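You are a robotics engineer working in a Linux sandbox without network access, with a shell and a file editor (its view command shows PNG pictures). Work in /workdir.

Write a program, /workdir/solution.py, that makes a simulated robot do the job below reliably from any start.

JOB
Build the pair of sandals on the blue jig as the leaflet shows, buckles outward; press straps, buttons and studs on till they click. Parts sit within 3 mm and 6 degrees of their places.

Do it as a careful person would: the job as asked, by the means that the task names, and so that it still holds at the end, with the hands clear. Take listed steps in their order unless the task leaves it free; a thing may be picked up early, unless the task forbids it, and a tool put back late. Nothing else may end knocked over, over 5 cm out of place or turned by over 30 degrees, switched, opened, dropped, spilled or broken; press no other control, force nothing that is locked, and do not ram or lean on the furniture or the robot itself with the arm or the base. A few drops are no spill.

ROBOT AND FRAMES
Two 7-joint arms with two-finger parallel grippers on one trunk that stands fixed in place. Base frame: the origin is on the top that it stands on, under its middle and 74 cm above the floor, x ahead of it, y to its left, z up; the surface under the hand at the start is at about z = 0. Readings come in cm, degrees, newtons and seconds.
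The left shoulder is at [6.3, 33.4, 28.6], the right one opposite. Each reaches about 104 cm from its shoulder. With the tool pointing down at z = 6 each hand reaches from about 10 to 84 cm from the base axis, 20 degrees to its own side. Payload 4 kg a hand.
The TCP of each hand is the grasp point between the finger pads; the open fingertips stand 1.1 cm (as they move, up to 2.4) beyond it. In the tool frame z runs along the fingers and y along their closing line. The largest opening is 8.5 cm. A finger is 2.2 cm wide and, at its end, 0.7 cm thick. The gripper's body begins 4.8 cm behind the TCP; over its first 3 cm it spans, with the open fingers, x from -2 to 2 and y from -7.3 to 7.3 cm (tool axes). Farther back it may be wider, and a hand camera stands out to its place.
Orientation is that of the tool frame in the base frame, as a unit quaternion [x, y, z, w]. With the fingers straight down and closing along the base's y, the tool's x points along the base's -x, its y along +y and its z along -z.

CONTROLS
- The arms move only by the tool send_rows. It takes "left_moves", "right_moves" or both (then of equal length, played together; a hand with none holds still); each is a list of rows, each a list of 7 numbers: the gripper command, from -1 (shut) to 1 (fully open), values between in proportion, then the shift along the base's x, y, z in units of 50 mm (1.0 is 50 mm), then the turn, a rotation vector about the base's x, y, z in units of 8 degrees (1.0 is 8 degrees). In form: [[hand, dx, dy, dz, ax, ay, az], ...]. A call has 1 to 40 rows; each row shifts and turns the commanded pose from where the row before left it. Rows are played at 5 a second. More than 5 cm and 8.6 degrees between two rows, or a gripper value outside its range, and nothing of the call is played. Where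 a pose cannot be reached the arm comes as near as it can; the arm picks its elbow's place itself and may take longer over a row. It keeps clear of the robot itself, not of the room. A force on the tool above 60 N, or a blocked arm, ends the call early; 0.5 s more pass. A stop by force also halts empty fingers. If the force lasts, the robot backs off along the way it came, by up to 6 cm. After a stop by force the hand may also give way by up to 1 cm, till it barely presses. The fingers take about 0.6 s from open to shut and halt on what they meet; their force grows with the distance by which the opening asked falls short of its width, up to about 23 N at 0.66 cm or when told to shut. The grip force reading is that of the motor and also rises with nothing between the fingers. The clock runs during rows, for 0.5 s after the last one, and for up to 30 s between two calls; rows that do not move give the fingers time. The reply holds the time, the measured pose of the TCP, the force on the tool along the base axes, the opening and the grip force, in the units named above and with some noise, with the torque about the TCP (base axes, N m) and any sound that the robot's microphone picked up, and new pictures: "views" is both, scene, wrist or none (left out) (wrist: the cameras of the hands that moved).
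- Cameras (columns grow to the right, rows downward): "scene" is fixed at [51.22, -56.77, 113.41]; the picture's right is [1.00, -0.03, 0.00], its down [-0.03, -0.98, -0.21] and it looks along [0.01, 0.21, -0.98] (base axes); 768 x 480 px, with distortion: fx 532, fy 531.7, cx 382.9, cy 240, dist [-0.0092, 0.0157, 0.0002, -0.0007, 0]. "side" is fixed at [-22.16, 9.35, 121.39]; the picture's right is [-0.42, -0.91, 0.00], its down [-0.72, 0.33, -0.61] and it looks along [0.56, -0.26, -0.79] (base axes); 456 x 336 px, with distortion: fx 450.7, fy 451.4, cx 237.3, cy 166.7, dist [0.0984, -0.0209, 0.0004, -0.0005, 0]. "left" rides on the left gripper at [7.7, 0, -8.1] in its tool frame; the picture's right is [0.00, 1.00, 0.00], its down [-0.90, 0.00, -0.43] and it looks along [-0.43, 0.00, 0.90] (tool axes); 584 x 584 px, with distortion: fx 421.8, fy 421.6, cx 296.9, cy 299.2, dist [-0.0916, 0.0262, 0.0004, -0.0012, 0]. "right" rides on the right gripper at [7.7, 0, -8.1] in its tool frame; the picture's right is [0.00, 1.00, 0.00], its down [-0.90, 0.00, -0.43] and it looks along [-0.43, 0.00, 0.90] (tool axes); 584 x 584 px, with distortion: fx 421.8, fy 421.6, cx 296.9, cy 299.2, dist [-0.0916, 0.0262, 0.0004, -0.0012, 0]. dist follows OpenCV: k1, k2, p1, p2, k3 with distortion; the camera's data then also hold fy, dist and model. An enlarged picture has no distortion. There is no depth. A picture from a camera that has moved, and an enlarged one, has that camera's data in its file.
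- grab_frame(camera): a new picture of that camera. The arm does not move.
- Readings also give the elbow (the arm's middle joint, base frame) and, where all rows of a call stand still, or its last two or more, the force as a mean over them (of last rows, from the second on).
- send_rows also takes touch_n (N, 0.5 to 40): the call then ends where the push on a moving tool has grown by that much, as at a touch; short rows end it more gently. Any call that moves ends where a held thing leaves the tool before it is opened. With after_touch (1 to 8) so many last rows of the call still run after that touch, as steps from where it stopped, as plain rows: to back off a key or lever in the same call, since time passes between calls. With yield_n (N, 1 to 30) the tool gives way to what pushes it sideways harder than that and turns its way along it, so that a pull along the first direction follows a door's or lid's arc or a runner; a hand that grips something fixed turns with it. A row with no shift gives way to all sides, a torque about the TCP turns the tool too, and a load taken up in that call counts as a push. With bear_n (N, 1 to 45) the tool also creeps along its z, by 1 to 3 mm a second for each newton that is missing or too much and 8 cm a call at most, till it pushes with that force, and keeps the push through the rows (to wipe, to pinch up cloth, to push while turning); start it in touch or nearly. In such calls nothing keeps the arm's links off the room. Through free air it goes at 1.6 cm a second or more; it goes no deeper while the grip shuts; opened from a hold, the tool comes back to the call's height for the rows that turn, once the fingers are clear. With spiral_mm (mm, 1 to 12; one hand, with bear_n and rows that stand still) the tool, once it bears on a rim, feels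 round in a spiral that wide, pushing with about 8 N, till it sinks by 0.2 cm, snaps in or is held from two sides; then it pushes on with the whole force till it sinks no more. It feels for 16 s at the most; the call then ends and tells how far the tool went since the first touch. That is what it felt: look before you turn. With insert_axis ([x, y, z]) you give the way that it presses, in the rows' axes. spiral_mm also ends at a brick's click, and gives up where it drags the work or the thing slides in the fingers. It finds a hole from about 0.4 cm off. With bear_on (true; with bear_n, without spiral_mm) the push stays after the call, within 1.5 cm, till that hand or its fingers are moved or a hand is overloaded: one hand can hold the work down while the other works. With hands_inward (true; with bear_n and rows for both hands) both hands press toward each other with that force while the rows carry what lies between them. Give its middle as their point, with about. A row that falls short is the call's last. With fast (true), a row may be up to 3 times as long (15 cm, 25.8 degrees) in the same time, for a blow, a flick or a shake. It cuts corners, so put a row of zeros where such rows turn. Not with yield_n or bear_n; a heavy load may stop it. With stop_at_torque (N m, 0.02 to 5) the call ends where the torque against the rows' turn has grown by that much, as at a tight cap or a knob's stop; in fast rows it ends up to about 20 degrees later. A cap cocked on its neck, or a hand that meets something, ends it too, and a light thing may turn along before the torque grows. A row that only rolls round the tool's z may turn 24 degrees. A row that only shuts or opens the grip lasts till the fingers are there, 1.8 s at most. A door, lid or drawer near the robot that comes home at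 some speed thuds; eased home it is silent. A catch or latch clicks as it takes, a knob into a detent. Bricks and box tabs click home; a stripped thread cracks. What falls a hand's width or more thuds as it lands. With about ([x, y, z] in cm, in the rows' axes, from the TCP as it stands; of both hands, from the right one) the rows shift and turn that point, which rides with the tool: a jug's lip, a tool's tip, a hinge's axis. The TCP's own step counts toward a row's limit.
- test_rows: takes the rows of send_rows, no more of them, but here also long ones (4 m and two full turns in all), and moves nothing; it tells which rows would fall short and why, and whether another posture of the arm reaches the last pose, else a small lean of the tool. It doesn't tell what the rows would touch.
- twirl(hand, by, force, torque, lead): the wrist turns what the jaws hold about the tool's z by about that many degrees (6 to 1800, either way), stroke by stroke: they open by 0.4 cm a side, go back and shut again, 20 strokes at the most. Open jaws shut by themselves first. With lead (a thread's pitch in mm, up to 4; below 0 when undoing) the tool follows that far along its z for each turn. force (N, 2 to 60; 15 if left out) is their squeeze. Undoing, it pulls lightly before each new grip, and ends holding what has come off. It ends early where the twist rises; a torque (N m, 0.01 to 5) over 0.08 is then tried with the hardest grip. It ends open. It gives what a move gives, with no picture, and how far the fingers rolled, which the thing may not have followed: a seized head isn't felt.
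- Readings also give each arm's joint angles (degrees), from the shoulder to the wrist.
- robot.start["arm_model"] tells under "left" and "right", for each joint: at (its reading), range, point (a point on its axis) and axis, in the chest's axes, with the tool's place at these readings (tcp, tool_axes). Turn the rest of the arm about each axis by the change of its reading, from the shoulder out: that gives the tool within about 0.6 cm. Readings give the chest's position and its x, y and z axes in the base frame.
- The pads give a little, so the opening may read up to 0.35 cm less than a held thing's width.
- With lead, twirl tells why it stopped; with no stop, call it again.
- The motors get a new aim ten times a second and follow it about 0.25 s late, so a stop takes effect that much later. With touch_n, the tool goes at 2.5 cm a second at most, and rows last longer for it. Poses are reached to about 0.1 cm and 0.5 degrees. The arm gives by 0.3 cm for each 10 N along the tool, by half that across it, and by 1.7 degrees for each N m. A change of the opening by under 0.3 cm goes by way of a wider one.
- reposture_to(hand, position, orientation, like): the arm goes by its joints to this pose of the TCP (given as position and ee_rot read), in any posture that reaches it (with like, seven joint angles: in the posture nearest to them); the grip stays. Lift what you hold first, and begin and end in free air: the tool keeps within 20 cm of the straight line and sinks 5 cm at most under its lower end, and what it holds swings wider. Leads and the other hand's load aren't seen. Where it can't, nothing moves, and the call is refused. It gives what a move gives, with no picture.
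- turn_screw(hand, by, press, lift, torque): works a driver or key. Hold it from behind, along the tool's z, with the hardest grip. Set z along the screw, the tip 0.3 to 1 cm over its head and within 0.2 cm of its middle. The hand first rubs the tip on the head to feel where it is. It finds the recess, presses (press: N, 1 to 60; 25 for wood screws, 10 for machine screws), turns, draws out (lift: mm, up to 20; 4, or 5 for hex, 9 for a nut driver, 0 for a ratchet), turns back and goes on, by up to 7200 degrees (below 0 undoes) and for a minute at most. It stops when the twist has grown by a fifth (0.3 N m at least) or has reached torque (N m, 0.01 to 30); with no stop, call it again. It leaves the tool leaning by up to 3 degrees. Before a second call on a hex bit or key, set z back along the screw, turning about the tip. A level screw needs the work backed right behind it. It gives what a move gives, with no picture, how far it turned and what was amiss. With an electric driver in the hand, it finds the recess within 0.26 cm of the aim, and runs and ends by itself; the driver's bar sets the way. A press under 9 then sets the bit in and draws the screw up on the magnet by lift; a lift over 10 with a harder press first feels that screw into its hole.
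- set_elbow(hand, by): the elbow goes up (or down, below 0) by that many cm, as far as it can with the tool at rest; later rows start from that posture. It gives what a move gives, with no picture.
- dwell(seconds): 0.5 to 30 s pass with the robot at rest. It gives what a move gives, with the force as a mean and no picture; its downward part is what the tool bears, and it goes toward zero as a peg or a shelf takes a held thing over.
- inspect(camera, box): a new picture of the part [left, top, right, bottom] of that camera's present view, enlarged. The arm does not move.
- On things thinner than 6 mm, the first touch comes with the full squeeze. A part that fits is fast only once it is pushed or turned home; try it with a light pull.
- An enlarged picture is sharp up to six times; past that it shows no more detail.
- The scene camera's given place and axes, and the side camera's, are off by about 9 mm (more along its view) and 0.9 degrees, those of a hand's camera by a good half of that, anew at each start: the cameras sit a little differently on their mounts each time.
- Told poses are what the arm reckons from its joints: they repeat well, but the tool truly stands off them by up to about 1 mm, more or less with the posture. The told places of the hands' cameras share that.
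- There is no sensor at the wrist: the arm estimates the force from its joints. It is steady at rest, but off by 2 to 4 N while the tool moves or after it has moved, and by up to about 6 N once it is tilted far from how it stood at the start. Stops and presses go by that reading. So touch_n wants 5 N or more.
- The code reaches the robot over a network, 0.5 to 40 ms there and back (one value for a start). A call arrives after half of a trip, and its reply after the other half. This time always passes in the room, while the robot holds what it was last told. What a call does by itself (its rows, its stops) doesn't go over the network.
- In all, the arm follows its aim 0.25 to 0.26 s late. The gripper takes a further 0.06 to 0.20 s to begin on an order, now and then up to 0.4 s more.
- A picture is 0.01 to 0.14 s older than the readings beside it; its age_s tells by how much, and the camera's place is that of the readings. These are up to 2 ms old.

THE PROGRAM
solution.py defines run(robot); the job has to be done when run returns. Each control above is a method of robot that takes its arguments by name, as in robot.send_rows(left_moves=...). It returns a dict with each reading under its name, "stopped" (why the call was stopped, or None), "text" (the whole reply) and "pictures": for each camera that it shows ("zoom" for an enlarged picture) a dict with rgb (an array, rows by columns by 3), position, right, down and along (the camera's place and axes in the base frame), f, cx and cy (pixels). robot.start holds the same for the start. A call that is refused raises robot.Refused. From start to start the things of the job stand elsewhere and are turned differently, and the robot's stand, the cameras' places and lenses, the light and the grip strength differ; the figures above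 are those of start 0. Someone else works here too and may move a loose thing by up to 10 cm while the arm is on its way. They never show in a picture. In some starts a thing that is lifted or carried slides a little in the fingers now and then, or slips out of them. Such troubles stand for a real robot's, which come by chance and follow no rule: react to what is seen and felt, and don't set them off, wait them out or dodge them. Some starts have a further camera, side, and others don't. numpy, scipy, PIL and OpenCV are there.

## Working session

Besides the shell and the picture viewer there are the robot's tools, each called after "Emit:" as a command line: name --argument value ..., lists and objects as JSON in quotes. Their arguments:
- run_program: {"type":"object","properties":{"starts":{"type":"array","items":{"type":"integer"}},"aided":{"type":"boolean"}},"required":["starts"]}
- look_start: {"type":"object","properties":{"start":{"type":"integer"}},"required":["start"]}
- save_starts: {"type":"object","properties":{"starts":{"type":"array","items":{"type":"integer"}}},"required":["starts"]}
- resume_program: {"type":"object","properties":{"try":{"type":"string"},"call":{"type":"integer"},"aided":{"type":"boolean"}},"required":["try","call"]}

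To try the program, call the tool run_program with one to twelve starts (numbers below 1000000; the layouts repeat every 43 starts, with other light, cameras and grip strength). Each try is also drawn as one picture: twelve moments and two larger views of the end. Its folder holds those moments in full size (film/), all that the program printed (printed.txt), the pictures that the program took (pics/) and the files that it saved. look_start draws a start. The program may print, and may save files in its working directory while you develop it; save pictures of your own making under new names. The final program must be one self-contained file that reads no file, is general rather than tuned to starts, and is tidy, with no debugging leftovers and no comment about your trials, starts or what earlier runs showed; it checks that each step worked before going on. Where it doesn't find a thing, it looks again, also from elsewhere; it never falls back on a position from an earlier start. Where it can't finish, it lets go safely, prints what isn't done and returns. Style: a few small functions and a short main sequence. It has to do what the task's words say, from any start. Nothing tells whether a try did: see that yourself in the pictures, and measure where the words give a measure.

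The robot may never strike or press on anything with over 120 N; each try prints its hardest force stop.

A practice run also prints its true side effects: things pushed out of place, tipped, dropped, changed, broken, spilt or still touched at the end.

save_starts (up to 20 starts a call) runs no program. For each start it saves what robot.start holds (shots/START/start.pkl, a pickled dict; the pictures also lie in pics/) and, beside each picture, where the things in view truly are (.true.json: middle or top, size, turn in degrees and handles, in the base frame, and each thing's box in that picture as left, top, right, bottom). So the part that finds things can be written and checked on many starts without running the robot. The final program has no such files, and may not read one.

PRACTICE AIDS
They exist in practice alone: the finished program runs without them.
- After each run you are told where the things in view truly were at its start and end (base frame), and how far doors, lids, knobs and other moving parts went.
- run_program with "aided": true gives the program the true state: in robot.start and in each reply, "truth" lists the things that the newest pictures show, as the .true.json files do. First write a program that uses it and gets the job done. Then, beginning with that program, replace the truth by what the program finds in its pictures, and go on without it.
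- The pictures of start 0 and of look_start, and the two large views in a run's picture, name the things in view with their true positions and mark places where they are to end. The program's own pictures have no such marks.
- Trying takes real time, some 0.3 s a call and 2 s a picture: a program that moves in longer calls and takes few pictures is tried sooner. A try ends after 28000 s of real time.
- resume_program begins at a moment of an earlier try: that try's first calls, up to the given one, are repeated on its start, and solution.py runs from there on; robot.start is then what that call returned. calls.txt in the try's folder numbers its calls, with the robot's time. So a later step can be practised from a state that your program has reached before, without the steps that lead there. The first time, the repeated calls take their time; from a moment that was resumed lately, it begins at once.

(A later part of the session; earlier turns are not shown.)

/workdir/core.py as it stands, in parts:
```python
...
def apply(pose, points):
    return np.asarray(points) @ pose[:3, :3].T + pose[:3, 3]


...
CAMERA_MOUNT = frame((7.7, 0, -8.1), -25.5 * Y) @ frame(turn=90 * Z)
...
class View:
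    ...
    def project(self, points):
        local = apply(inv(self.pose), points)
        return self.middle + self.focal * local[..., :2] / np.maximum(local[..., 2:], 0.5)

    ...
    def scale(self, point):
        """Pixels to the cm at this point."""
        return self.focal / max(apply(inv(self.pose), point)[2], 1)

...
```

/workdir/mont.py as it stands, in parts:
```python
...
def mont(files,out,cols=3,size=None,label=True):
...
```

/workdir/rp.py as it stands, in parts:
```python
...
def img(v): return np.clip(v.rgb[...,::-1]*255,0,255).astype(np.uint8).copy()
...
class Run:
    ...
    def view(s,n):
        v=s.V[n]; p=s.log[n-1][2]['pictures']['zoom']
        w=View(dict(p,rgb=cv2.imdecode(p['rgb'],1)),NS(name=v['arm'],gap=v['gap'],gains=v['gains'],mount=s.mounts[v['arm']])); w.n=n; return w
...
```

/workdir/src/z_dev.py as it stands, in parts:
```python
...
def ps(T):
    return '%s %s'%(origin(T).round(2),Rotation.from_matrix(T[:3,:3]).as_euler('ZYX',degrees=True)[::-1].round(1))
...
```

```bash
cd /workdir && cat src/f_plan.py src/g_work.py src/z_dev.py build.sh ed.py rp.py
```

```text
# ---------------------------------------------------------------- planning a carry

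@dataclass(eq=False)
class Seat:
    """The place where a part belongs."""
    shape: Shape
    base: 'Seat'            # the seat of what it is mounted on; None on the table
    offset: np.ndarray      # its pose on that
    entry: float = 0.0      # how far above the seat it first meets what guides it
    floor: float = 0.0      # how high the surface around it stands above its underside
    clicks: bool = False
    thing: Thing = None     # the part, once it is there

    @property
    def pose(self):
        return self.base.thing.pose @ self.offset if self.base else self.offset


@dataclass
class Reach:
    """One end of a carry: the tool's pose at the part, and the one above it where free air begins."""
    arm: Arm
    grip: Grip
    hold: np.ndarray        # the tool in the part's frame
    low: np.ndarray
    high: np.ndarray
    joints: np.ndarray
    cost: float


def holds(grip):
    """The tool poses, in the part's frame, for a grip: either way round, and tilted about the closing line."""
    for flip, tilt in product((-90, 90), (0, 10, -10, 20, -20, 30, -30, 42, -42)):
        hold = frame(grip.point, (grip.angle + flip) * Z) @ frame(turn=(180 + tilt) * Y)
        to_corner = (0.85 - grip.span) * np.clip(tilt / 20, -1, 1)
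        yield hold @ frame((to_corner, 0, grip.span * abs(hold[2, 0]) - fingertip(grip.width)))


def lowest_tip(tool, gap):
    return apply(tool, np.vstack(finger_blocks(gap)))[:, 2].min()


def underside(thing):
    return apply(thing.pose, thing.shape.corners)[:, 2].min()


def reach_for(bench, arm, part, grip, hold, lift, ignore):
    """How the arm gets to a part in this hold and away with it, straight up at first; None if it cannot."""
    low, load = part.pose @ hold, Thing(part.shape, inv(hold))
    joints = arm.posture(low)
    if joints is None or slant(low) > 50:
        return None
    room = bench.clearance(arm, joints, min(grip.width + 1.2, WIDE_OPEN), ignore=ignore)
    start = raised(low, lift)
    back = low[:3, 2] / low[2, 2] * max(CARRY_HEIGHT - underside(part) - lift, 1.5)
    for drift in (0, 6 * unit(part.centre * [1, 1, 0]), -back * [1, 1, 0]) if room > -0.1 else ():
        way = [arm.posture(frame(share * (back + drift)) @ start) for share in (0.25, 0.6, 1)]
        if all(posture is not None for posture in way):
            rooms = [room] + [bench.clearance(arm, posture, grip.width, load, ignore) for posture in way]
            rooms.append(bench.clearance(arm, way[-1], ignore=ignore) - 0.3)
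            if min(rooms) > -0.1:
                cost = 5 * slant(low) + strain(joints) + strain(way[-1]) + 150 * max(1.2 - min(rooms), 0) ** 2
                return Reach(arm, grip, hold, low, frame(back + drift) @ start, way[-1], cost)
    return None


def pick_ups(bench, part, ignore, mounting):
    """All the ways to pick a part up as it lies."""
    on_rest = len(part.shape.levels) > 1 and abs(underside(part) - part.shape.levels[0]) < 0.3
    floor = underside(part) - 0.7 * on_rest
    for grip in part.shape.grips:
        for hold in holds(grip) if grip.mounts or not mounting else ():
            lack = max(floor + 0.15 - lowest_tip(part.pose @ hold, grip.width), 0)
            hold = inv(part.pose) @ raised(part.pose @ hold, lack)
            for arm in bench.arms if lack < 0.2 else ():
                if reach := reach_for(bench, arm, part, grip, hold, 1.0, ignore):
                    yield reach


def set_downs(bench, pick, seat, ignore):
    """All the ways to put a part that is held like this into a seat."""
    if seat.base:
        level = seat.pose[2, 3] + seat.floor + 0.7
        ignore = ignore + [seat.base.thing] + [t for t in bench.mounted if t.pose[2, 3] + t.shape.size[2] < level]
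    for spin in np.arange(0, 360, seat.shape.period):
        part = Thing(seat.shape, seat.pose @ frame(turn=spin * Z))
        short = max(underside(part) + seat.floor - lowest_tip(part.pose @ pick.hold, pick.grip.width), 0)
        if short < (0.1 if seat.clicks else 0.35 if seat.base else 0.7):
            if reach := reach_for(bench, pick.arm, part, pick.grip, pick.hold, seat.entry + 1, ignore):
                yield replace(reach, cost=reach.cost + 200 * short + abs(reach.joints - pick.joints).max() / 3)


def best_carry(bench, picks, seat, ignore):
    """The cheapest pair of pick-up and set-down, as cost, pick-up and set-down."""
    best = np.inf, None, None
    for pick in sorted(picks, key=lambda reach: reach.cost):
        if pick.cost + 5 * slant(seat.pose @ pick.hold) + 15 < best[0]:
            for put in set_downs(bench, pick, seat, ignore):
                best = min(best, (pick.cost + put.cost, pick, put), key=lambda carry: carry[0])
    return best


def free_spots(bench, part):
    """Places on the table near the jig with room for the part, the roomiest first."""
    grid = apply(bench.jig.pose, list(product(range(-36, 37, 3), range(-33, 25, 3), [0])))
    around = bench.things(part) + bench.fixtures
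    rooms = np.array([room_around(np.r_[spot + Z, norm(part.shape.size[:2]) / 2][None], around) for spot in grid])
    away = cdist(grid[:, :2], [arm.shoulder[:2] for arm in bench.arms])
    merit = np.where(rooms > 1.2, np.minimum(rooms, 5) - np.maximum(abs(away - 46) - 16, 0).min(1), -np.inf)
    for _ in range(12):
        if np.isfinite(merit.max()):
            spot = grid[merit.argmax()]
            merit[norm(grid - spot, axis=1) < 10] = -np.inf
            yield spot


def plan_carry(bench, part, seat):
    """Pick-up, set-down and seat of the next carry: home if that can be, or else to a handier spot."""
    ignore = [part] + [rest for rest in bench.rests if norm(rest.centre - part.centre) < 3]
    picks = [replace(pick, cost=pick.cost + bench.effort(pick.arm, pick.joints) / 3)
             for pick in pick_ups(bench, part, ignore, False)]
    best = (*best_carry(bench, [pick for pick in picks if pick.grip.mounts], seat, ignore), seat)
    picks = sorted(picks, key=lambda reach: reach.cost)[:4]
    for spot, yaw in product(free_spots(bench, part), range(0, part.shape.period, 60)) if best[0] > 700 else ():
        stop = Seat(part.shape, None, frame(spot, turn_of(seat.pose)[2] * Z) @ frame(turn=yaw * Z))
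        cost, pick, put = best_carry(bench, picks, stop, ignore)
        if cost + 350 < best[0]:
            onward = best_carry(bench, pick_ups(bench, Thing(part.shape, stop.pose), [part], True), seat, [part])[0]
            best = min(best, (cost + 350 + onward, pick, put, stop), key=lambda carry: carry[0])
            if onward < 200:
                break
    if best[1] is None:
        raise Setback(f'neither hand can bring the {part.shape.name} to its place')
    return best[1:]


# ---------------------------------------------------------------- handling the parts

IN_HAND = (0.4, 0.05, 0.15, 1, 6, 1.5)


def pick_up(bench, part, reach):
    """Look once more from above the part, grip it and lift it."""
    arm = reach.arm
    bench.travel(arm, reach.joints)
    seen = fit(part, [bench.sight(arm.picture(part.centre, norm(part.shape.size) + 2), part)], ON_TABLE, 0.6)
    if seen.support < 0.55:
        raise Setback(f'the {part.shape.name} is no longer where it was')
    part.pose = seen.pose
    low = part.pose @ reach.hold
    arm.opening = min(reach.grip.width + 1.2, WIDE_OPEN)
    if arm.slide(raised(low, 1), low, touch_n=10):
        arm.open_to(0)
    if abs(arm.gap - reach.grip.width + 0.1) > 0.45:
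        let_go(arm, reach)
        raise Setback(f'the fingers missed the {part.shape.name}')
    bench.loose.remove(part)
    arm.load = Thing(part.shape, inv(arm.tool) @ part.pose)
    arm.slide(raised(low, 1), reach.high)


def let_go(arm, reach, lift=1.0):
    arm.open_to(reach.grip.width + 1.0)
    arm.load = None
    arm.slide(raised(arm.tool, lift), reach.high)
    arm.open_to(WIDE_OPEN)


def check_load(bench, arm, grip):
    """Measure how the part sits in the fingers; returns the view."""
    held = Thing(arm.load.shape, arm.tool @ arm.load.pose)
    if arm.gap < 0.6 * grip.width - 0.2:
        raise Setback(f'the {held.shape.name} slipped out')
    view = arm.picture(held.centre - 1.5 * Z, norm(held.shape.size) + 5)
    seen = fit(held, [bench.sight(view, held)], IN_HAND, 0.4, view.tool)
    print('  load', ps(inv(arm.load.pose) @ inv(view.tool) @ seen.pose), round(seen.support, 2))
    if seen.support > 0.4:
        arm.load.pose = inv(view.tool) @ seen.pose
    return view


def put_down(bench, reach, seat):
    arm = reach.arm
    spin = inv(seat.pose) @ reach.low @ inv(reach.hold)
    bench.travel(arm, reach.joints)
    check_load(bench, arm, reach.grip)
    arm.slide(raised(seat.pose @ spin @ inv(arm.load.pose), seat.entry + 0.7), pace=1)
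    view = check_load(bench, arm, reach.grip)
    goal = seat.pose
    if seat.base:
        base, held = seat.base.thing, Thing(seat.shape, view.tool @ arm.load.pose)
        seen = fit(base, [bench.sight(view, base, held)], (0.2, 0.2, 0.05, 0.2, 0.2, 0.7), 0.35)
        print('  base', ps(inv(base.pose) @ seen.pose), round(seen.support, 2))
        if seen.support > 0.4:
            goal = seen.pose @ seat.offset
    home = goal @ spin @ inv(arm.load.pose)
    arm.slide(raised(home, seat.entry + 0.3), pace=0.3)
    print('  hover err', ps(inv(home) @ arm.tool))
    arm.slide(raised(home, -1.0 if seat.clicks else -0.2), pace=0.15, touch_n=30 if seat.clicks else 8)
    print('  seat err', ps(inv(home) @ arm.tool))
    let_go(arm, replace(reach, high=raised(reach.high, max(0, 5 - reach.high[2, 3] + home[2, 3]))), seat.entry + 1)
    thing = Thing(seat.shape, goal @ spin)
    view = arm.picture(thing.centre, norm(thing.shape.size) + 4)
    seen = fit(thing, [bench.sight(view, thing)], (0.3, 0.3, 0.1, 2, 2, 5), 0.5)
    print('  placed', ps(inv(thing.pose) @ seen.pose), round(seen.support, 2))
    if seat.base:
        seat.thing = seen
        bench.mounted.append(seen)
    else:
        bench.loose.append(replace(seen, support=2))


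def seats_of(jig, side):
    """The seats of the left (0) or right (1) sandal, in the leaflet's order."""
    def at(x, y, z):
        return frame((x if side else -x, y, z))

    sole = Seat(SOLES[side], Seat(JIG, None, jig.pose, thing=jig), at(6.15, 0.33, 0.9), 1.2)
    middle = Seat(MIDDLE_STRAPS[side], sole, at(0.068, -0.695, 0.8), 1.0, 1.0, True)
    toe = Seat(TOE_STRAPS[side], sole, at(0.047, 4.07, 0.8), 1.0, 1.0, True)
    return [sole,
            Seat(CUSHION, sole, at(*POCKET[:2], 1.15), 0.65, 0.65),
            Seat(FOOTBEDS[side], sole, at(0, 0, 1.8), 0.6),
            Seat(HEEL_STRAPS[side], sole, at(-0.01, -5.065, 0.8), 1.0, 1.0, True),
            middle, toe,
            Seat(LARGE_FLOWER, toe, at(0, 0, 4.5), 1.7),
            Seat(SMALL_FLOWER, toe, at(0, 0, 5.0), 1.2),
            Seat(BUTTONS[side], toe, at(0, 0, 5.5), 0.7, clicks=True),
            Seat(STUDS[side], middle, at(0, 0, 6.0), 0.7, clicks=True)]


def do_step(bench, seats):
    for _ in range(6):
        empty = [seat for seat in seats if seat.thing is None]
        if not empty:
            return
        try:
            part = locate(bench, [seat.shape for seat in empty])
            seat = min((s for s in empty if s.shape is part.shape), key=lambda s: norm(origin(s.pose) - part.centre))
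            pick, put, seat = plan_carry(bench, part, seat)
            print('PLAN', part.shape.name, ps(part.pose), round(part.support, 2), pick.arm.name, 'tilt', round(slant(pick.low)), 'cost', round(pick.cost), round(put.cost), 'home' if seat.base else 'RELAY')
            pick_up(bench, part, pick)
            put_down(bench, put, seat)
        except Setback as setback:
            print('!', setback)
            for arm in bench.arms:
                if arm.load:
                    raise


def run(robot):
    global bench
    bench = Bench(robot)
    get_to_know(bench)
    for thing in bench.loose:
        print(thing.shape.name, ps(thing.pose), round(thing.support, 2))
    for seats in zip(seats_of(bench.jig, 0), seats_of(bench.jig, 1)):
        do_step(bench, seats)
    for arm in bench.arms:
        bench.park(arm)
# ---- dev
import pickle, time, traceback
np.set_printoptions(precision=2, suppress=True, linewidth=200)
LOG=[]; T0=time.time(); NPIC=[0]
def ps(T):
    return '%s %s'%(origin(T).round(2),Rotation.from_matrix(T[:3,:3]).as_euler('ZYX',degrees=True)[::-1].round(1))
class Rec:
    def __init__(s,robot):
        s.r=robot; s.start=robot.start; s.Refused=robot.Refused; s.t=0; s.n=0
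    def __getattr__(s,name):
        def call(**kw):
            s.n+=1
            try: r=getattr(s.r,name)(**kw)
            except s.Refused as e:
                LOG.append((name,kw,str(e))); print('  REFUSED',name,str(e)[:150],np.round(kw.get('like',0))); raise
            q={k:v for k,v in r.items() if k!='pictures'}
            q['pictures']={c:dict(p,rgb=cv2.imencode('.jpg',p['rgb'],[1,97,cv2.IMWRITE_JPEG_SAMPLING_FACTOR,cv2.IMWRITE_JPEG_SAMPLING_FACTOR_444])[1]) for c,p in (r.get('pictures') or {}).items()}
            LOG.append((name,kw,q)); s.t=r.get('time',s.t)
            if name=='inspect': NPIC[0]+=1
            elif name in('send_rows','reposture_to'):
                h=kw.get('hand') or ('left' if 'left_moves' in kw else 'right')
                extra=[l for l in r['text'].split('\n') if l and not l.startswith(('left_','right_','time','chest','truth','left joints','right joints'))]
                print('   #%d t%.0f %s %s p%s F%s gap %.2f'%(s.n,s.t,name[:4],h[0],np.array(r[h+'_position']),np.array(r[h+'_contact_force']).round(0),r[h+'_finger_gap']),np.round(r[h+'_joint angles']).astype(int) if name[0]=='r' else '',' '.join(extra)[:200])
            return r
        return call
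VIEWS=[]; FITS=[]
def pk(t): return (t.shape.name,t.pose.copy(),float(t.support))
_vi=View.__init__
def _v(s,picture,arm=None):
    _vi(s,picture,arm); s.n=len(LOG)
    if arm: VIEWS.append(dict(n=s.n,arm=arm.name,gap=arm.gap,gains=s.gains))
View.__init__=_v
_si=Sight.__init__
def _s(s,view,colour,others=(),*a,**k): _si(s,view,colour,others,*a,**k); s.others=[pk(t) for t in others if t not in POLE]
Sight.__init__=_s
_fit=fit
def fit(thing,sights,slack,reach,axes=np.eye(4)):
    out=_fit(thing,sights,slack,reach,axes); who=__import__('sys')._getframe(1).f_code.co_name
    if who not in('<listcomp>','<genexpr>','recognise'):
        FITS.append(dict(who=who,a=pk(thing),b=pk(out),sights=[(s.view.n,s.others) for s in sights],slack=slack,reach=reach,axes=axes,n=sights[-1].view.n))
        print('  fit #%d %s %s %s %.2f'%(sights[-1].view.n,who,thing.shape.name,ps(inv(thing.pose)@out.pose),out.support))
    return out
_recognise=recognise
def recognise(sight,*a,**k):
    who=__import__('sys')._getframe(1).f_code.co_name
    for t in _recognise(sight,*a,**k):
        FITS.append(dict(who='recognise',a=pk(t),b=pk(t),sights=[(sight.view.n,sight.others)],n=sight.view.n))
        if who!='take_stock': print('  rec #%d %s %s %.2f'%(sight.view.n,t.shape.name,ps(t.pose),t.support))
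        yield t
_bi=Bench.__init__
def _b(s,robot):
    global BENCH; _bi(s,robot); BENCH=s
Bench.__init__=_b
_run=run
def run(robot):
    rec=Rec(robot); import sys; out=sys.stdout
    if type(robot).__name__!='Replay': sys.stdout=open('log.txt','w',buffering=1)
    try: _run(rec)
    except Exception: traceback.print_exc(file=__import__('sys').stdout)
    finally:
        if type(robot).__name__!='Replay':
            pickle.dump((robot.start,LOG),open('log.pkl','wb'))
        pickle.dump((VIEWS,FITS,{a.name:a.mount for a in BENCH.arms}),open('fits.pkl','wb'))
        if type(robot).__name__!='Replay':
            sys.stdout=out; print(''.join([l for l in open('log.txt') if l.startswith(('!','Not','Trace'))][-8:]),end='')
        print('END sim %.0f real %.0f cpu %.0f pics %d'%(rec.t,time.time()-T0,time.process_time(),NPIC[0]))
cd /workdir; cat src/[a-y]_*.py > core.py; if [ "$1" = final ]; then cp core.py solution.py; else cat core.py src/z_dev.py > solution.py; fi; python3 -c "import solution"
def sub(f,*pairs):
    f='/workdir/src/'+f; s=open(f).read()
    for a,b in zip(pairs[::2],pairs[1::2]):
        assert s.count(a)==1,(s.count(a),a)
        s=s.replace(a,b)
    open(f,'w').write(s)
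def between(f,a,b,new):
    f='/workdir/src/'+f; s=open(f).read(); i=s.index(a); j=s.index(b,i+1) if b else len(s)
    open(f,'w').write(s[:i]+new+s[j:])
import pickle,glob,cv2,numpy as np,io,contextlib
import solution as S
from solution import *
from mont import mont
class Stop(BaseException): pass
class Replay:
    replay=1
    class Refused(Exception): pass
    def __init__(s,name,upto=1e9):
        s.start,s.log=pickle.load(open(glob.glob(f'runs/{name}/log.pkl')[0],'rb')); s.i=0; s.upto=upto; s.png=sorted(glob.glob(f'runs/{name}/pics/*zoom.png'),key=lambda f:int(f.split('/')[-1].split('_')[0]))
    def __getattr__(s,name):
        def call(**kw):
            if s.i>=min(len(s.log),s.upto): raise Stop
            n,k,r=s.log[s.i]; s.i+=1
            if n!=name: print('DIVERGED at',s.i,n,name); raise Stop
            if isinstance(r,str): raise s.Refused(r)
            return dict(r,pictures={c:dict(p,rgb=cv2.imread(s.png.pop(0))[...,::-1].copy() if s.png else cv2.imdecode(p['rgb'],1)) for c,p in r['pictures'].items()})
        return call
def replay(name,upto=1e9,quiet=True):
    S.NPIC[0]=0
    with contextlib.redirect_stdout(io.StringIO()) if quiet else contextlib.nullcontext():
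        try: S.run(Replay(name,upto))
        except Stop: pass
def img(v): return np.clip(v.rgb[...,::-1]*255,0,255).astype(np.uint8).copy()
def draw(im,v,th,col=(0,255,0),label=None,others=()):
    for u in v.project(Sight(v,th.shape.colour,others).contour(th)[0]): cv2.circle(im,tuple(np.round(u).astype(int).tolist()),0 if v.scale(th.centre)<25 else 1,col,-1)
    if label: cv2.putText(im,label,tuple((v.project(th.centre)+[-20,-10]).astype(int).tolist()),0,.4,(0,255,255))
    return im
def truth(s):
    import reach; return reach.truth(s)

from types import SimpleNamespace as NS
NAME={s.name:s for s in PARTS+[JIG]+[v for v in vars(S).values() if isinstance(v,Shape)]}
def up(t): return Thing(NAME[t[0]],t[1],t[2])
class Run:
    def __init__(s,name):
        s.dir=glob.glob(f'runs/{name}')[0]; s.start,s.log=pickle.load(open(s.dir+'/log.pkl','rb')); V,s.fits,s.mounts=pickle.load(open(s.dir+'/fits.pkl','rb')); s.V={v['n']:v for v in V}
    def view(s,n):
        v=s.V[n]; p=s.log[n-1][2]['pictures']['zoom']
        w=View(dict(p,rgb=cv2.imdecode(p['rgb'],1)),NS(name=v['arm'],gap=v['gap'],gains=v['gains'],mount=s.mounts[v['arm']])); w.n=n; return w
    def sights(s,f): return [Sight(s.view(n),NAME[f['a'][0]].colour,[up(t) for t in o if t[0] in NAME]) for n,o in f['sights']]
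    def show(s,n,prior=False,crop=1):
        v=s.view(n); im=img(v); k=0
        for f in s.fits:
            if f['n']!=n: continue
            si=s.sights(f)[-1]
            for th,col in ((f['a'],(0,0,255)),(f['b'],[(0,255,0),(255,0,0)][k%2]))[not prior:]:
                for u in v.project(si.contour(up(th))[0]): cv2.circle(im,tuple(np.round(u).astype(int).tolist()),1,col,-1)
            k+=1; cv2.putText(im,'%s %s %.2f'%(f['who'],f['b'][0],f['b'][2]),(60,20*k),0,.65,(0,255,255),2)
        cv2.putText(im,str(n),(2,20),0,.65,(0,255,255),2)
        return im
if __name__=='__main__':
    import sys
    r=Run(sys.argv[1]); ns=list(map(int,sys.argv[2:])); mont([r.show(n,True) for n in ns],'v/m.png',min(len(ns),4),400 if len(ns)>2 else 584)
```

View /workdir/v/m.png

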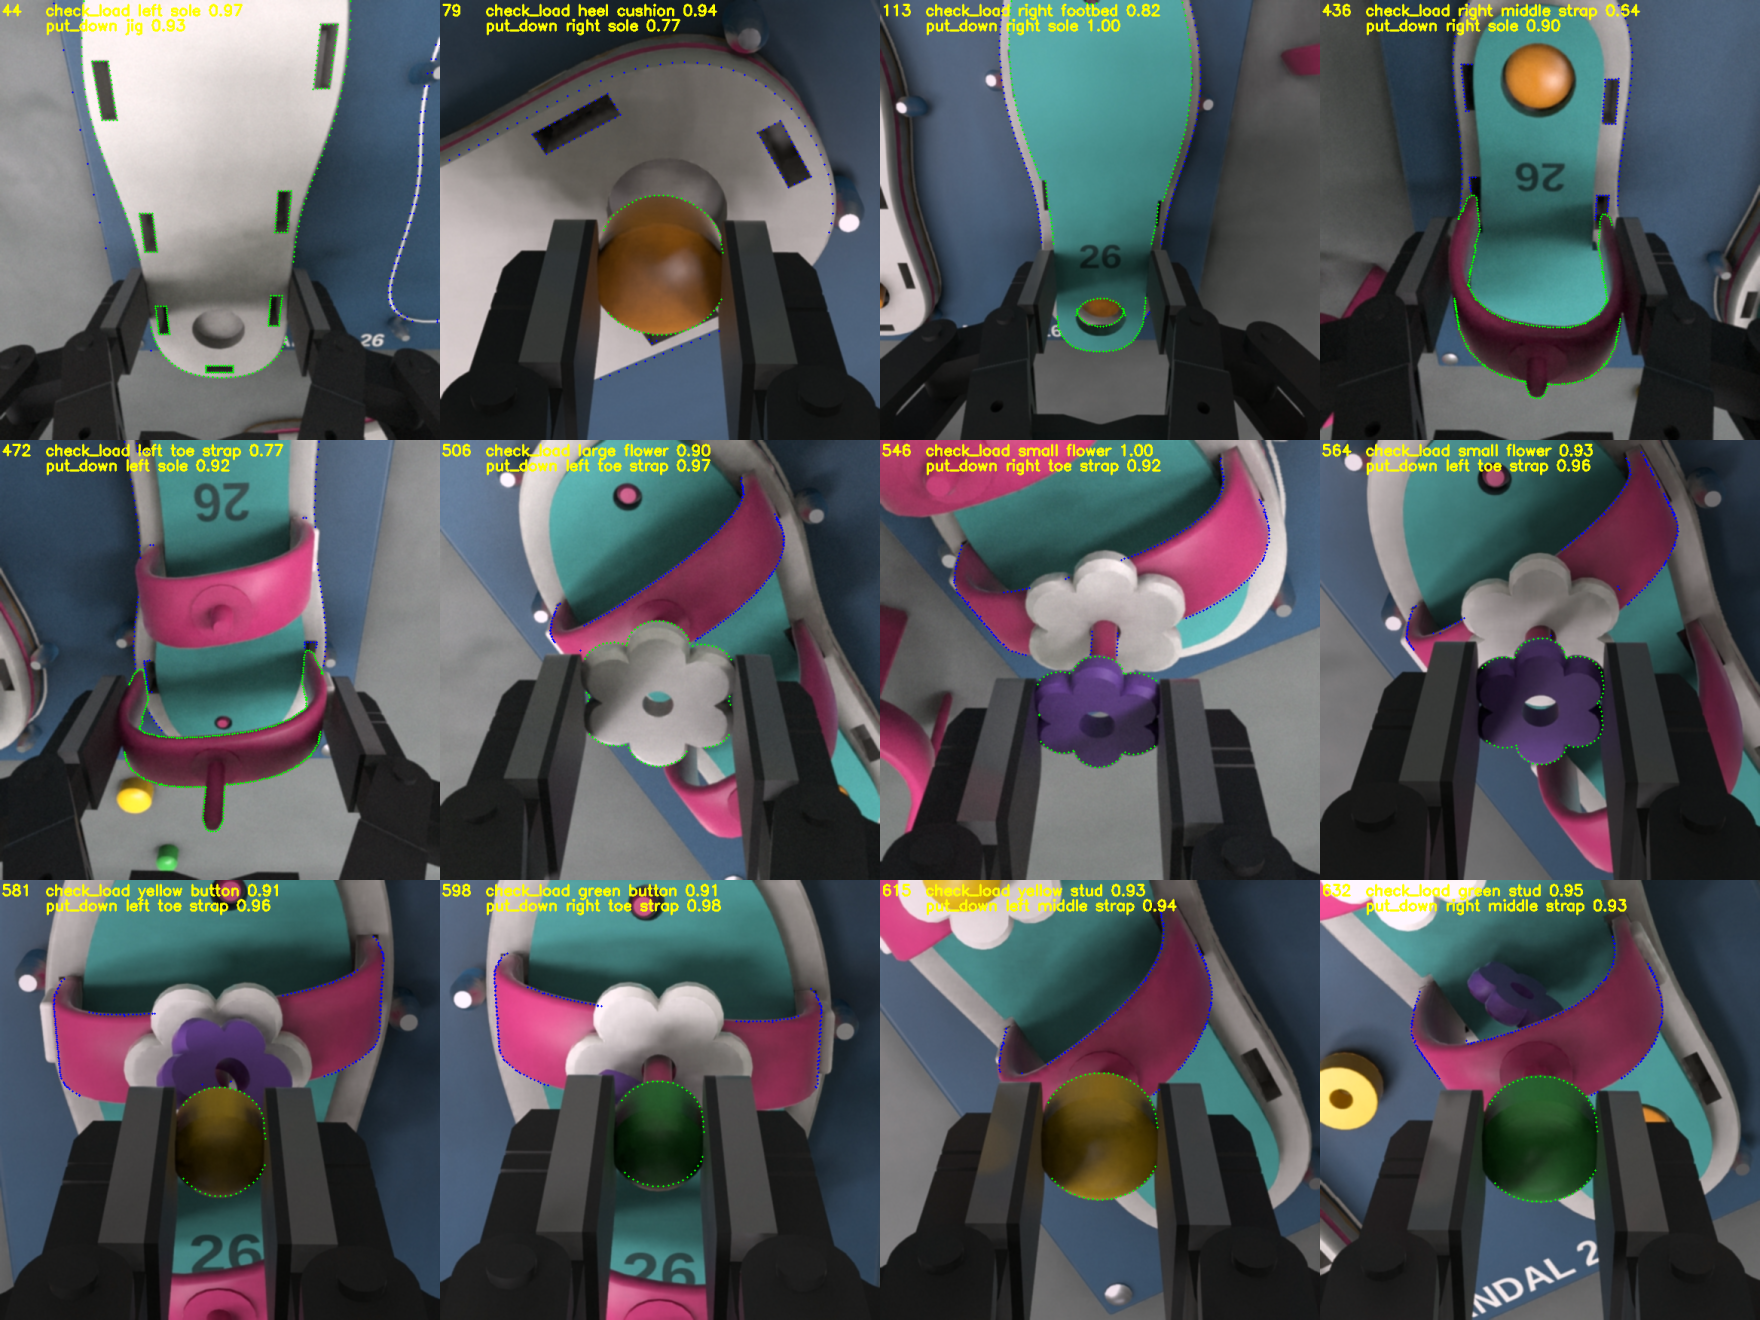

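View /workdir/start0/pics/000_scene.png

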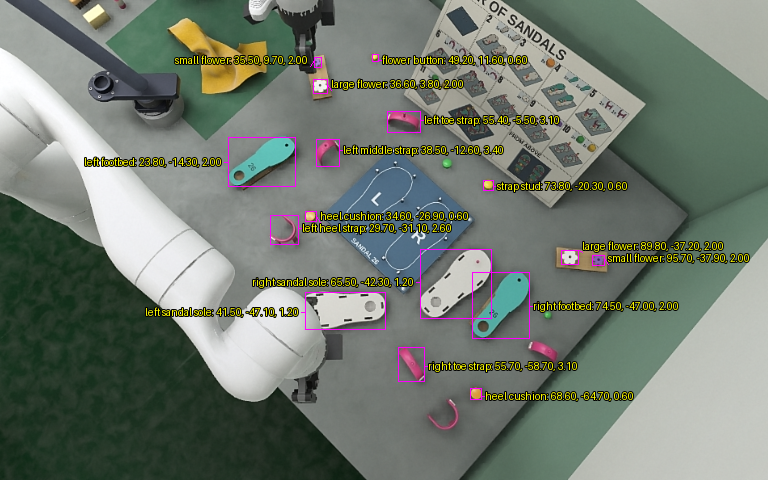

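```bash
cd /workdir && ls runs runs/011* | head -50; cat t13.py; cat reach.py | head -30; cat mont.py; cat sim.py
```

```text
runs:
003_start2
004_start20
005_start20
006_start20
007_start0
008_start0
008_start23
009_start0
009_start28
009_start9
010_start0
010_start28
010_start9
011_start20

runs/011_start20:
calls.txt
film
film.png
fits.pkl
log.pkl
log.txt
pics
printed.txt
solution.py
from rp import *
r=Run('011*')
F=[f['n'] for f in r.fits if f['who']=='check_load'][1::2]
mont([r.show(F[k]) for k in (0,2,4,6,8,10,12,13,14,15,16,17)],'v/m.png',4,440)
import json,pickle,glob,numpy as np
from scipy.spatial.transform import Rotation as Rot
def truth(s):
    th={}
    for f in sorted(glob.glob(f'shots/{s}/pics/*.true.json'))[::-1]:
        for t in json.load(open(f))['things']: th.setdefault((t['name'],tuple(t['centre'])),t)
    return list(th.values())
def fk(m,q):
    R=np.eye(3);t=np.zeros(3);pts=[];axes=[]
    for a,p,ax,x in zip(m['at'],m['point'],m['axis'],q):
        p=R@np.array(p)+t; ax=R@np.array(ax); ax/=np.linalg.norm(ax);pts.append(p);axes.append(ax)
        r=Rot.from_rotvec(ax*np.radians(x-a)).as_matrix(); R=r@R; t=r@(t-p)+p
    return R@np.array(m['tcp'])+t,R@np.array(m['tool_axes']).T,np.array(pts),np.array(axes)
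if __name__=='__main__':
  for s in range(30):
    out=[]
    for t in truth(s):
        c=np.array(t['centre'][:2]); dl=np.linalg.norm(c-[6,33]); dr=np.linalg.norm(c-[6,-33])
        if not(26<dl<70 or 26<dr<70): out.append('%s %d/%d'%(t['name'],dl,dr))
        if np.linalg.norm(c)<18: out.append('POLE %s %s'%(t['name'],c))
        if min(dl,dr)<18: out.append('BASE %s %d/%d'%(t['name'],dl,dr))
    print(s,'; '.join(out))
  d=pickle.load(open('shots/0/start.pkl','rb'))
  np.set_printoptions(precision=2,suppress=True)
  for h in('left','right'):
    p,R,pts,ax=fk(d['arm_model'][h],[0]*7);print(p,R.tolist(),np.c_[pts,ax],sep='\n')
import sys,cv2,numpy as np
def mont(files,out,cols=3,size=None,label=True):
    ims=[cv2.imread(f) if isinstance(f,str) else f.copy() for f in files]
    if size: ims=[cv2.resize(i,(size,int(size*i.shape[0]/i.shape[1])),interpolation=cv2.INTER_AREA) for i in ims]
    H=max(i.shape[0] for i in ims);W=max(i.shape[1] for i in ims)
    rows=-(-len(ims)//cols); o=np.zeros((rows*H,cols*W,3),np.uint8)
    for k,i in enumerate(ims):
        if label and isinstance(files[k],str): cv2.putText(i,files[k].split('/')[-1][:-4],(4,16),0,.5,(0,0,255),1)
        o[k//cols*H:k//cols*H+i.shape[0],k%cols*W:k%cols*W+i.shape[1]]=i
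    cv2.imwrite(out,o)
if __name__=='__main__':
    mont(sys.argv[3:],'v/m.png',int(sys.argv[1]),int(sys.argv[2]) or None)
"""kinematic stand-in for the robot: renders the models, to shake out plain bugs and test the planner"""
import sys,time,pickle,json
import solution as S
from solution import *
from reach import truth
J=pickle.load(open('jigs.pkl','rb'))
NAME={s.name:s for s in PARTS}
def parts(s):
    out=[]
    for t in truth(s):
        n=t['name'].replace('sandal ','').replace('flower button','yellow button').replace('strap stud','yellow stud'); sh=NAME[n]
        T=frame([*t['centre'][:2],sh.levels[0]],t['yaw']*Z) if 'yaw' in t else None
        if T is None: T=frame([*t['centre'][:2],sh.levels[0]],[v for k,v in t.items() if 'turn' in k][0]*Z)
        c=sh.centre*[1,1,0]+(0 if sh.buckle is None else .14*np.sign(sh.buckle[0])*X)
        out.append(Thing(sh,T@frame(-c),1))
    return out
def bench_of(s):
    class R: Refused=KeyError; start=pickle.load(open(f'shots/{s}/start.pkl','rb'))
    b=Bench(R); b.jig=Thing(JIG,frame([*J[s][:2],0],J[s][2]*Z)); b.mounted=[b.jig]; F=b.jig.pose
    b.fixtures+=[Thing(WALL,F@frame(45.5*Y)),Thing(WALL,F@frame(turn=-90*Z)@frame(45.5*Y)),Thing(LEAFLET,F@frame([2,25,0],50*X))]
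    b.loose=parts(s); return b
if __name__=='__main__':
  for s in map(int,sys.argv[1:]):
    b=bench_of(s); out=[]; t0=time.time()
    for seats in zip(seats_of(b.jig,0),seats_of(b.jig,1)):
        for seat in seats:
            c=[t for t in b.loose if t.shape is seat.shape]
            if c:
                part=min(c,key=lambda t:norm(t.centre-origin(seat.pose))); nm=''.join(w[:2] for w in part.shape.name.split()); t=time.time()
                try:
                    pick,put,st=plan_carry(b,part,seat)
                    if st.base is None or pick.cost+put.cost>330: out.append('%s %s t%d c%d+%d%s'%(nm,pick.arm.name[0],slant(pick.low)+.5,pick.cost,put.cost,'' if st.base else ' RELAY'))
                except Setback: out.append(nm+' FAIL %s'%part.centre[:2])
                if time.time()-t>8: out[-1:]=[''.join(out[-1:])+' (%ds)'%(time.time()-t)]
                b.loose.remove(part)
            seat.thing=Thing(seat.shape,seat.pose); b.mounted.append(seat.thing)
    print(s,'%ds'%(time.time()-t0),'; '.join(out),flush=True)
```

```bash
cd /workdir && awk '/PLAN large flower/{f=1} f' runs/011_start20/log.txt | grep -v "repo\|rec #" | cut -c1-150 | grep -v "hover err" | head -120
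```

```text
PLAN large flower [38.23 28.65  1.71] [ 0.   0.  -2.6] 0.92 right tilt 0 cost 22 159 home
   #500 t874 send r p[38.17 28.56  3.99] F[ 0. -0. -1.] gap 4.27  right joints allow a turn about the tool's z of: [120.0, -250.0]
   #501 t875 send r p[38.19 28.59  4.1 ] F[ 0.  1. -0.] gap 3.18  right joints allow a turn about the tool's z of: [120.0, -250.0]
   #502 t877 send r p[38.2  28.65 12.9 ] F[-0. -1.  0.] gap 3.18  right joints allow a turn about the tool's z of: [110.0, -250.0]
  load [ 0.08 -0.05  0.08] [-0.4  0.2 -0.7] 0.93
   #505 t882 send r p[37.62  3.8  10.87] F[ 0. -0. -0.] gap 3.18  right joints allow a turn about the tool's z of: [150.0, -310.0]
  load [ 0.   -0.    0.01] [-0.4  0.2 -0.1] 0.9
  base [ 0.04  0.08 -0.02] [0. 0. 0.] 0.97
   #507 t884 send r p[37.71  3.73 10.49] F[-1.  0. -1.] gap 3.18  right joints allow a turn about the tool's z of: [150.0, -310.0]
   #508 t888 send r p[37.69  3.74  8.53] F[-1. -2.  6.] gap 3.18  right joints allow a turn about the tool's z of: [150.0, -310.0]
  seat err [ 0.01 -0.01 -0.02] [-0.  -0.2  0. ]
   #509 t889 send r p[37.67  3.74  8.53] F[-1. -1.  1.] gap 4.03  right joints allow a turn about the tool's z of: [150.0, -310.0]
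   #510 t891 send r p[37.71  3.7  13.27] F[ 0. -0.  0.] gap 4.03  right joints allow a turn about the tool's z of: [150.0, -310.0]
   #511 t892 send r p[37.7   3.7  13.25] F[0. 0. 0.] gap 8.50  right joints allow a turn about the tool's z of: [150.0, -310.0]
  placed [ 0.03 -0.02  0.1 ] [-0.  -0.4  0.1] 1.0
PLAN large flower [ 43.8  -35.21   1.71] [-0.   0.  -3.9] 0.99 right tilt 0 cost 14 51 home
   #517 t903 send r p[ 43.82 -35.28   4.11] F[-0.  1. -0.] gap 4.27  right joints allow a turn about the tool's z of: [180.0, -300.0]
   #518 t904 send r p[ 43.82 -35.28   4.12] F[-0.  1. -0.] gap 3.18  right joints allow a turn about the tool's z of: [180.0, -300.0]
   #519 t906 send r p[ 43.81 -35.21  12.9 ] F[-1.  1. -0.] gap 3.18  right joints allow a turn about the tool's z of: [180.0, -300.0]
  load [-0.01 -0.02  0.02] [ 0.7  1.  -0.3] 0.89
   #522 t910 send r p[37.76 -8.87 10.98] F[ 0. -1. -1.] gap 3.18  right joints allow a turn about the tool's z of: [170.0, -310.0]
  load [ 0.   -0.01  0.01] [-0.3  0.1 -0.1] 0.9
  base [-0.01 -0.05 -0.06] [-0.  0.  0.] 0.88
   #524 t912 send r p[37.73 -8.89 10.57] F[ 0.  0. -1.] gap 3.18  right joints allow a turn about the tool's z of: [170.0, -310.0]
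   #525 t915 send r p[37.77 -8.86  8.57] F[-1. -2.  5.] gap 3.18  right joints allow a turn about the tool's z of: [170.0, -310.0]
  seat err [ 0.04 -0.07 -0.  ] [0.1 0.4 0.1]
   #526 t917 send r p[37.76 -8.87  8.57] F[ 0. -0. -1.] gap 4.03  right joints allow a turn about the tool's z of: [170.0, -310.0]
   #527 t918 send r p[37.74 -8.89 13.31] F[ 0. -1. -0.] gap 4.03  right joints allow a turn about the tool's z of: [170.0, -310.0]
   #528 t920 send r p[37.74 -8.89 13.29] F[ 0. -0. -0.] gap 8.50  right joints allow a turn about the tool's z of: [170.0, -310.0]
  placed [ 0.07 -0.12  0.11] [0.4 0.5 0.2] 1.0
PLAN small flower [41.36 35.02  0.01] [ 0.   0.  -2.2] 0.66 left tilt 0 cost 51 96 home
! the small flower is no longer where it was
PLAN small flower [ 46.55 -40.63   1.69] [ 0. -0. -4.] 0.92 right tilt 10 cost 127 112 home
   #540 t954 send r p[ 46.57 -40.54   4.11] F[-1. -0.  2.] gap 3.36  right joints allow a turn about the tool's z of: [300.0, -170.0]
   #541 t956 send r p[ 46.57 -40.53   4.11] F[0. 0. 1.] gap 2.27  right joints allow a turn about the tool's z of: [300.0, -170.0]
   #542 t958 send r p[ 47.43 -39.3   12.89] F[ 0. -0.  0.] gap 2.27  right joints allow a turn about the tool's z of: [300.0, -170.0]
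  load [ 0.03 -0.02 -0.07] [ 0.8 -0.8 -0.5] 1.0
   #545 t962 send r p[37.6  -8.79 11.09] F[-1.  0.  1.] gap 2.27  right joints allow a turn about the tool's z of: [350.0, -130.0]
  load [-0.02 -0.03 -0.04] [-0.6  0.2 -0.1] 1.0
  base [-0.08 -0.11 -0.04] [-0.   0.  -0.1] 0.92
   #547 t963 send r p[37.48 -8.74 10.79] F[-1. -0. -0.] gap 2.27  right joints allow a turn about the tool's z of: [350.0, -130.0]
   #548 t965 send r p[37.54 -8.65 10.21] F[-1. -0.  1.] gap 2.27  right joints allow a turn about the tool's z of: [350.0, -130.0] stopped in row 7 (r
  seat err [-0.21  0.06 -0.94] [-0.1  0.1  0.2]
   #549 t966 send r p[37.46 -8.75 10.24] F[-0.  0. -0.] gap 3.18  right joints allow a turn about the tool's z of: [350.0, -130.0]
   #550 t968 send r p[37.37 -8.58 14.26] F[-2. -2. -1.] gap 3.18  right joints allow a turn about the tool's z of: [350.0, -130.0]
   #551 t969 send r p[37.36 -8.58 14.25] F[-2. -2. -1.] gap 8.50  right joints allow a turn about the tool's z of: [350.0, -130.0]
  placed [-0.08 -0.11  0.3 ] [-4.6  2.8  0.2] 0.73
PLAN small flower [41.46 33.76  1.69] [-0.   0.  -2.6] 0.75 left tilt 0 cost 52 95 home
   #558 t986 send l p[41.4  33.76  4.08] F[ 1.  0. -1.] gap 3.39  left joints allow a turn about the tool's z of: [240.0, -250.0]
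   #559 t988 send l p[41.47 33.75  4.11] F[ 2. -0. -2.] gap 2.27  left joints allow a turn about the tool's z of: [240.0, -250.0]
   #560 t990 send l p[41.47 33.71 12.97] F[ 2.  1. -3.] gap 2.27  left joints allow a turn about the tool's z of: [240.0, -250.0]
  load [-0.27  0.03 -0.24] [0.5 0.7 0.3] 0.92
   #563 t994 send l p[37.97  3.64 11.28] F[ 1.  1. -1.] gap 2.27  left joints allow a turn about the tool's z of: [250.0, -220.0]
  load [-0.1  -0.01 -0.13] [0.1 2.8 0.1] 0.93
  base [-0.05  0.2   0.03] [ 0.   0.  -0.3] 0.96
   #565 t995 send l p[38.14  3.62 11.09] F[ 2.  2. -3.] gap 2.27  left joints allow a turn about the tool's z of: [250.0, -220.0]
   #566 t997 send l p[38.1   3.61 10.28] F[ 3.  1. -1.] gap 2.27  left joints allow a turn about the tool's z of: [250.0, -220.0] stopped in row 10 (l
  seat err [ 0.07  0.03 -0.71] [-0.1 -0.4 -0.2]
   #567 t998 send l p[38.11  3.6  10.27] F[ 3.  0. -2.] gap 3.18  left joints allow a turn about the tool's z of: [250.0, -220.0]
   #568 t1000 send l p[37.72  3.79 14.59] F[ 0.  0. -2.] gap 3.18  left joints allow a turn about the tool's z of: [250.0, -220.0]
   #569 t1002 send l p[37.72  3.79 14.57] F[ 1.  1. -4.] gap 8.50  left joints allow a turn about the tool's z of: [250.0, -220.0]
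  placed [-0.05 -0.01  0.11] [-0.2  0.3 -0.9] 0.81
PLAN yellow button [51.77 27.41  0.  ] [-0.   0.   2.9] 1.0 left tilt 0 cost 11 15 home
   #575 t1012 send l p[51.65 27.28  2.76] F[ 2.  1. -2.] gap 2.62  left joints allow a turn about the tool's z of: [240.0, -220.0]
   #576 t1013 send l p[51.65 27.28  2.76] F[ 2.  0. -1.] gap 1.40  left joints allow a turn about the tool's z of: [240.0, -220.0]
   #577 t1015 send l p[51.83 27.43 13.24] F[ 1.  1. -3.] gap 1.40  left joints allow a turn about the tool's z of: [240.0, -220.0]
  load [-0.16 -0.04 -0.19] [-0.2  3.4  0.1] 0.93
   #580 t1019 send l p[37.62  3.68 11.58] F[ 2.  1. -2.] gap 1.40  left joints allow a turn about the tool's z of: [280.0, -190.0]
  load [-0.01 -0.01 -0.03] [-0.2 -1.1  0.2] 0.91
  base [-0.07  0.18  0.08] [ 0.   0.  -0.1] 0.96
   #582 t1020 send l p[37.86  3.71 11.43] F[ 2. -1.  4.] gap 1.40  left joints allow a turn about the tool's z of: [280.0, -190.0]
   #583 t1024 send l p[37.88  3.69  9.68] F[-0.  2.  9.] gap 1.40  left joints allow a turn about the tool's z of: [280.0, -190.0]
  seat err [0.05 0.08 0.58] [-0.2  0.3  0.2]
   #584 t1026 send l p[37.82  3.72  9.75] F[ 0.  0. -2.] gap 2.42  left joints allow a turn about the tool's z of: [280.0, -190.0]
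   #585 t1028 send l p[37.71  3.79 14.69] F[ 1.  1. -2.] gap 2.42  left joints allow a turn about the tool's z of: [280.0, -190.0]
   #586 t1029 send l p[37.71  3.79 14.67] F[ 1.  1. -2.] gap 8.50  left joints allow a turn about the tool's z of: [280.0, -190.0]
  placed [ 0.16 -0.06  0.  ] [-0.6  0.2  0.5] 1.0
PLAN green button [54.38 -0.68 -0.  ] [-0.   0.  -1.7] 1.0 left tilt 0 cost 13 8 home
   #592 t1040 send l p[54.37 -0.54  2.76] F[ 1.  1. -1.] gap 2.59  left joints allow a turn about the tool's z of: [270.0, -150.0]
   #593 t1042 send l p[54.37 -0.54  2.77] F[ 1. -0. -1.] gap 1.40  left joints allow a turn about the tool's z of: [270.0, -150.0]
   #594 t1044 send l p[54.45 -0.62 13.31] F[ 1. -0. -3.] gap 1.40  left joints allow a turn about the tool's z of: [270.0, -140.0]
  load [-0.15  0.   -0.17] [-3.7  6.4 -0.2] 0.83
   #597 t1047 send l p[37.54 -8.91 11.66] F[ 0. -1. -1.] gap 1.40  left joints allow a turn about the tool's z of: [280.0, -170.0]
  load [-0.07 -0.03 -0.12] [-1.4  2.2 -0. ] 0.91
  base [-0.11  0.03  0.08] [-0. -0.  0.] 0.98
   #599 t1048 send l p[37.53 -8.92 11.45] F[2. 0. 1.] gap 1.40  left joints allow a turn about the tool's z of: [280.0, -170.0]
   #600 t1052 send l p[37.76 -8.99 10.94] F[-0.  5. 27.] gap 1.40  left joints allow a turn about the tool's z of: [280.0, -170.0]
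  seat err [ 0.38  0.16 -0.52] [-0.3  0.5 -0.2]
   #601 t1053 send l p[37.75 -8.98 10.94] F[ 1.  2. -1.] gap 2.42  left joints allow a turn about the tool's z of: [280.0, -170.0]
   #602 t1055 send l p[37.49 -8.62 13.58] F[ 0.  1. -2.] gap 2.42  left joints allow a turn about the tool's z of: [270.0, -170.0]
   #603 t1056 send l p[37.49 -8.62 13.58] F[ 0.  1. -2.] gap 8.47  left joints allow a turn about the tool's z of: [270.0, -170.0]
  placed [ 0.  0. -0.] [-0.  0.  0.] 0.0
PLAN yellow stud [48.23 -1.97  0.01] [-0.  -0.   0.4] 1.0 left tilt 0 cost 13 11 home
   #609 t1067 send l p[48.26 -1.84  2.79] F[ 1.  0. -3.] gap 3.15  left joints allow a turn about the tool's z of: [260.0, -180.0]
   #610 t1068 send l p[48.3  -1.89  2.78] F[ 1.  1. -2.] gap 1.99  left joints allow a turn about the tool's z of: [260.0, -180.0]
   #611 t1070 send l p[48.23 -1.99 13.25] F[ 2.  1. -2.] gap 1.99  left joints allow a turn about the tool's z of: [250.0, -170.0]
  load [-0.1   0.07 -0.16] [0.3 1.8 0.1] 0.95
   #614 t1074 send l p[33.18  3.78 12.14] F[ 2.  1. -2.] gap 1.99  left joints allow a turn about the tool's z of: [260.0, -220.0]
  load [-0.02  0.   -0.03] [0.2 2.5 0.1] 0.93
  base [ 0.07  0.08 -0.01] [ 0.  -0.  -0.6] 0.94
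   #616 t1075 send l p[33.05  3.79 11.76] F[ 1.  1. -1.] gap 1.99  left joints allow a turn about the tool's z of: [260.0, -220.0]
   #617 t1078 send l p[33.09  3.66 11.04] F[-3.  4. 27.] gap 1.99  left joints allow a turn about the tool's z of: [260.0, -220.0]
  seat err [ 0.1   0.12 -0.27] [-0.1  0.3  0.2]
   #618 t1080 send l p[33.07  3.66 11.11] F[ 2.  1. -1.] gap 3.01  left joints allow a turn about the tool's z of: [260.0, -220.0]
   #619 t1082 send l p[33.03  3.99 14.41] F[ 1.  1. -2.] gap 3.01  left joints allow a turn about the tool's z of: [260.0, -220.0]
   #620 t1084 send l p[33.03  3.98 14.4 ] F[ 2. -0. -2.] gap 8.50  left joints allow a turn about the tool's z of: [260.0, -220.0]
  placed [-0. -0. -0.] [-0.  0.  0.] 0.0
PLAN green stud [ 34.89 -24.92  -0.  ] [ 0.  -0.   1.6] 1.0 left tilt 0 cost 14 19 home
   #626 t1095 send l p[ 34.98 -24.84   2.7 ] F[ 1.  0. -2.] gap 3.15  left joints allow a turn about the tool's z of: [170.0, -220.0]
   #627 t1096 send l p[ 34.99 -24.85   2.71] F[ 2.  0. -2.] gap 1.99  left joints allow a turn about the tool's z of: [170.0, -220.0]
   #628 t1099 send l p[ 34.94 -24.89  13.29] F[ 1. -1. -1.] gap 1.99  left joints allow a turn about the tool's z of: [170.0, -220.0]
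  load [ 0.03  0.02 -0.16] [ 0.2 -0.1  0.1] 0.93
   #631 t1103 send l p[32.73 -8.8  11.95] F[ 1.  1. -2.] gap 1.99  left joints allow a turn about the tool's z of: [250.0, -200.0]
  load [ 0.    0.07 -0.07] [ 2.3 -0.2  0. ] 0.95
  base [-0.03  0.31  0.01] [-0.   0.  -0.5] 0.93
   #633 t1104 send l p[32.94 -8.83 11.7 ] F[ 2.  1. -1.] gap 1.99  left joints allow a turn about the tool's z of: [250.0, -200.0]
   #634 t1108 send l p[33.05 -9.04 10.99] F[-2.  3. 23.] gap 1.99  left joints allow a turn about the tool's z of: [250.0, -200.0]
  seat err [ 0.22  0.17 -0.32] [-0.1  0.4  0.4]
   #635 t1110 send l p[33.02 -9.03 11.04] F[ 3.  0. -2.] gap 2.97  left joints allow a turn about the tool's z of: [250.0, -200.0]
   #636 t1112 send l p[32.62 -8.62 14.18] F[ 2.  1. -1.] gap 2.97  left joints allow a turn about the tool's z of: [250.0, -200.0]
```

```bash
cd /workdir && cat > t14.py <<'E'
from rp import *
r=Run('011*')
for h,m in r.mounts.items(): print(h,S.ps(inv(CAMERA_MOUNT)@m), {k:v for k,v in r.start['pictures'][h].items() if k in('f','fy','cx','cy','dist')})
ims=[]
for n in (44,113,472,506,546,564,581,615):
    v=r.view(n); im=img(v); im=np.clip(im*1.6,0,255).astype(np.uint8)
    for p in (v.fingers[0],v.fingers[3]):
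        u=v.project(p)
        for i in range(8):
            for j in (1,2,4):
                if i&j==0: cv2.line(im,tuple((u[i]*16).round().astype(int).tolist()),tuple((u[i|j]*16).round().astype(int).tolist()),(0,255,0),1,cv2.LINE_AA,4)
    cv2.putText(im,'%d %s %.2f  %.0f px/cm'%(n,v.arm.name,v.arm.gap,v.scale(apply(v.tool,2.3*Z))),(2,20),0,.65,(0,255,255),2)
    ims.append(im)
mont(ims,'v/m.png',4,480)
E
python3 t14.py
```

```text
left [ 0.    0.46 -0.5 ] [-0.6 -0.2  0.1] {'f': 421.8, 'cx': 296.9, 'cy': 299.2, 'fy': 421.6, 'dist': array([-0.09,  0.03,  0.  , -0.  ,  0.  ])}
right [ 0.47 -0.1  -0.83] [-0.4 -1.1  0.2] {'f': 421.8, 'cx': 296.9, 'cy': 299.2, 'fy': 421.6, 'dist': array([-0.09,  0.03,  0.  , -0.  ,  0.  ])}
```

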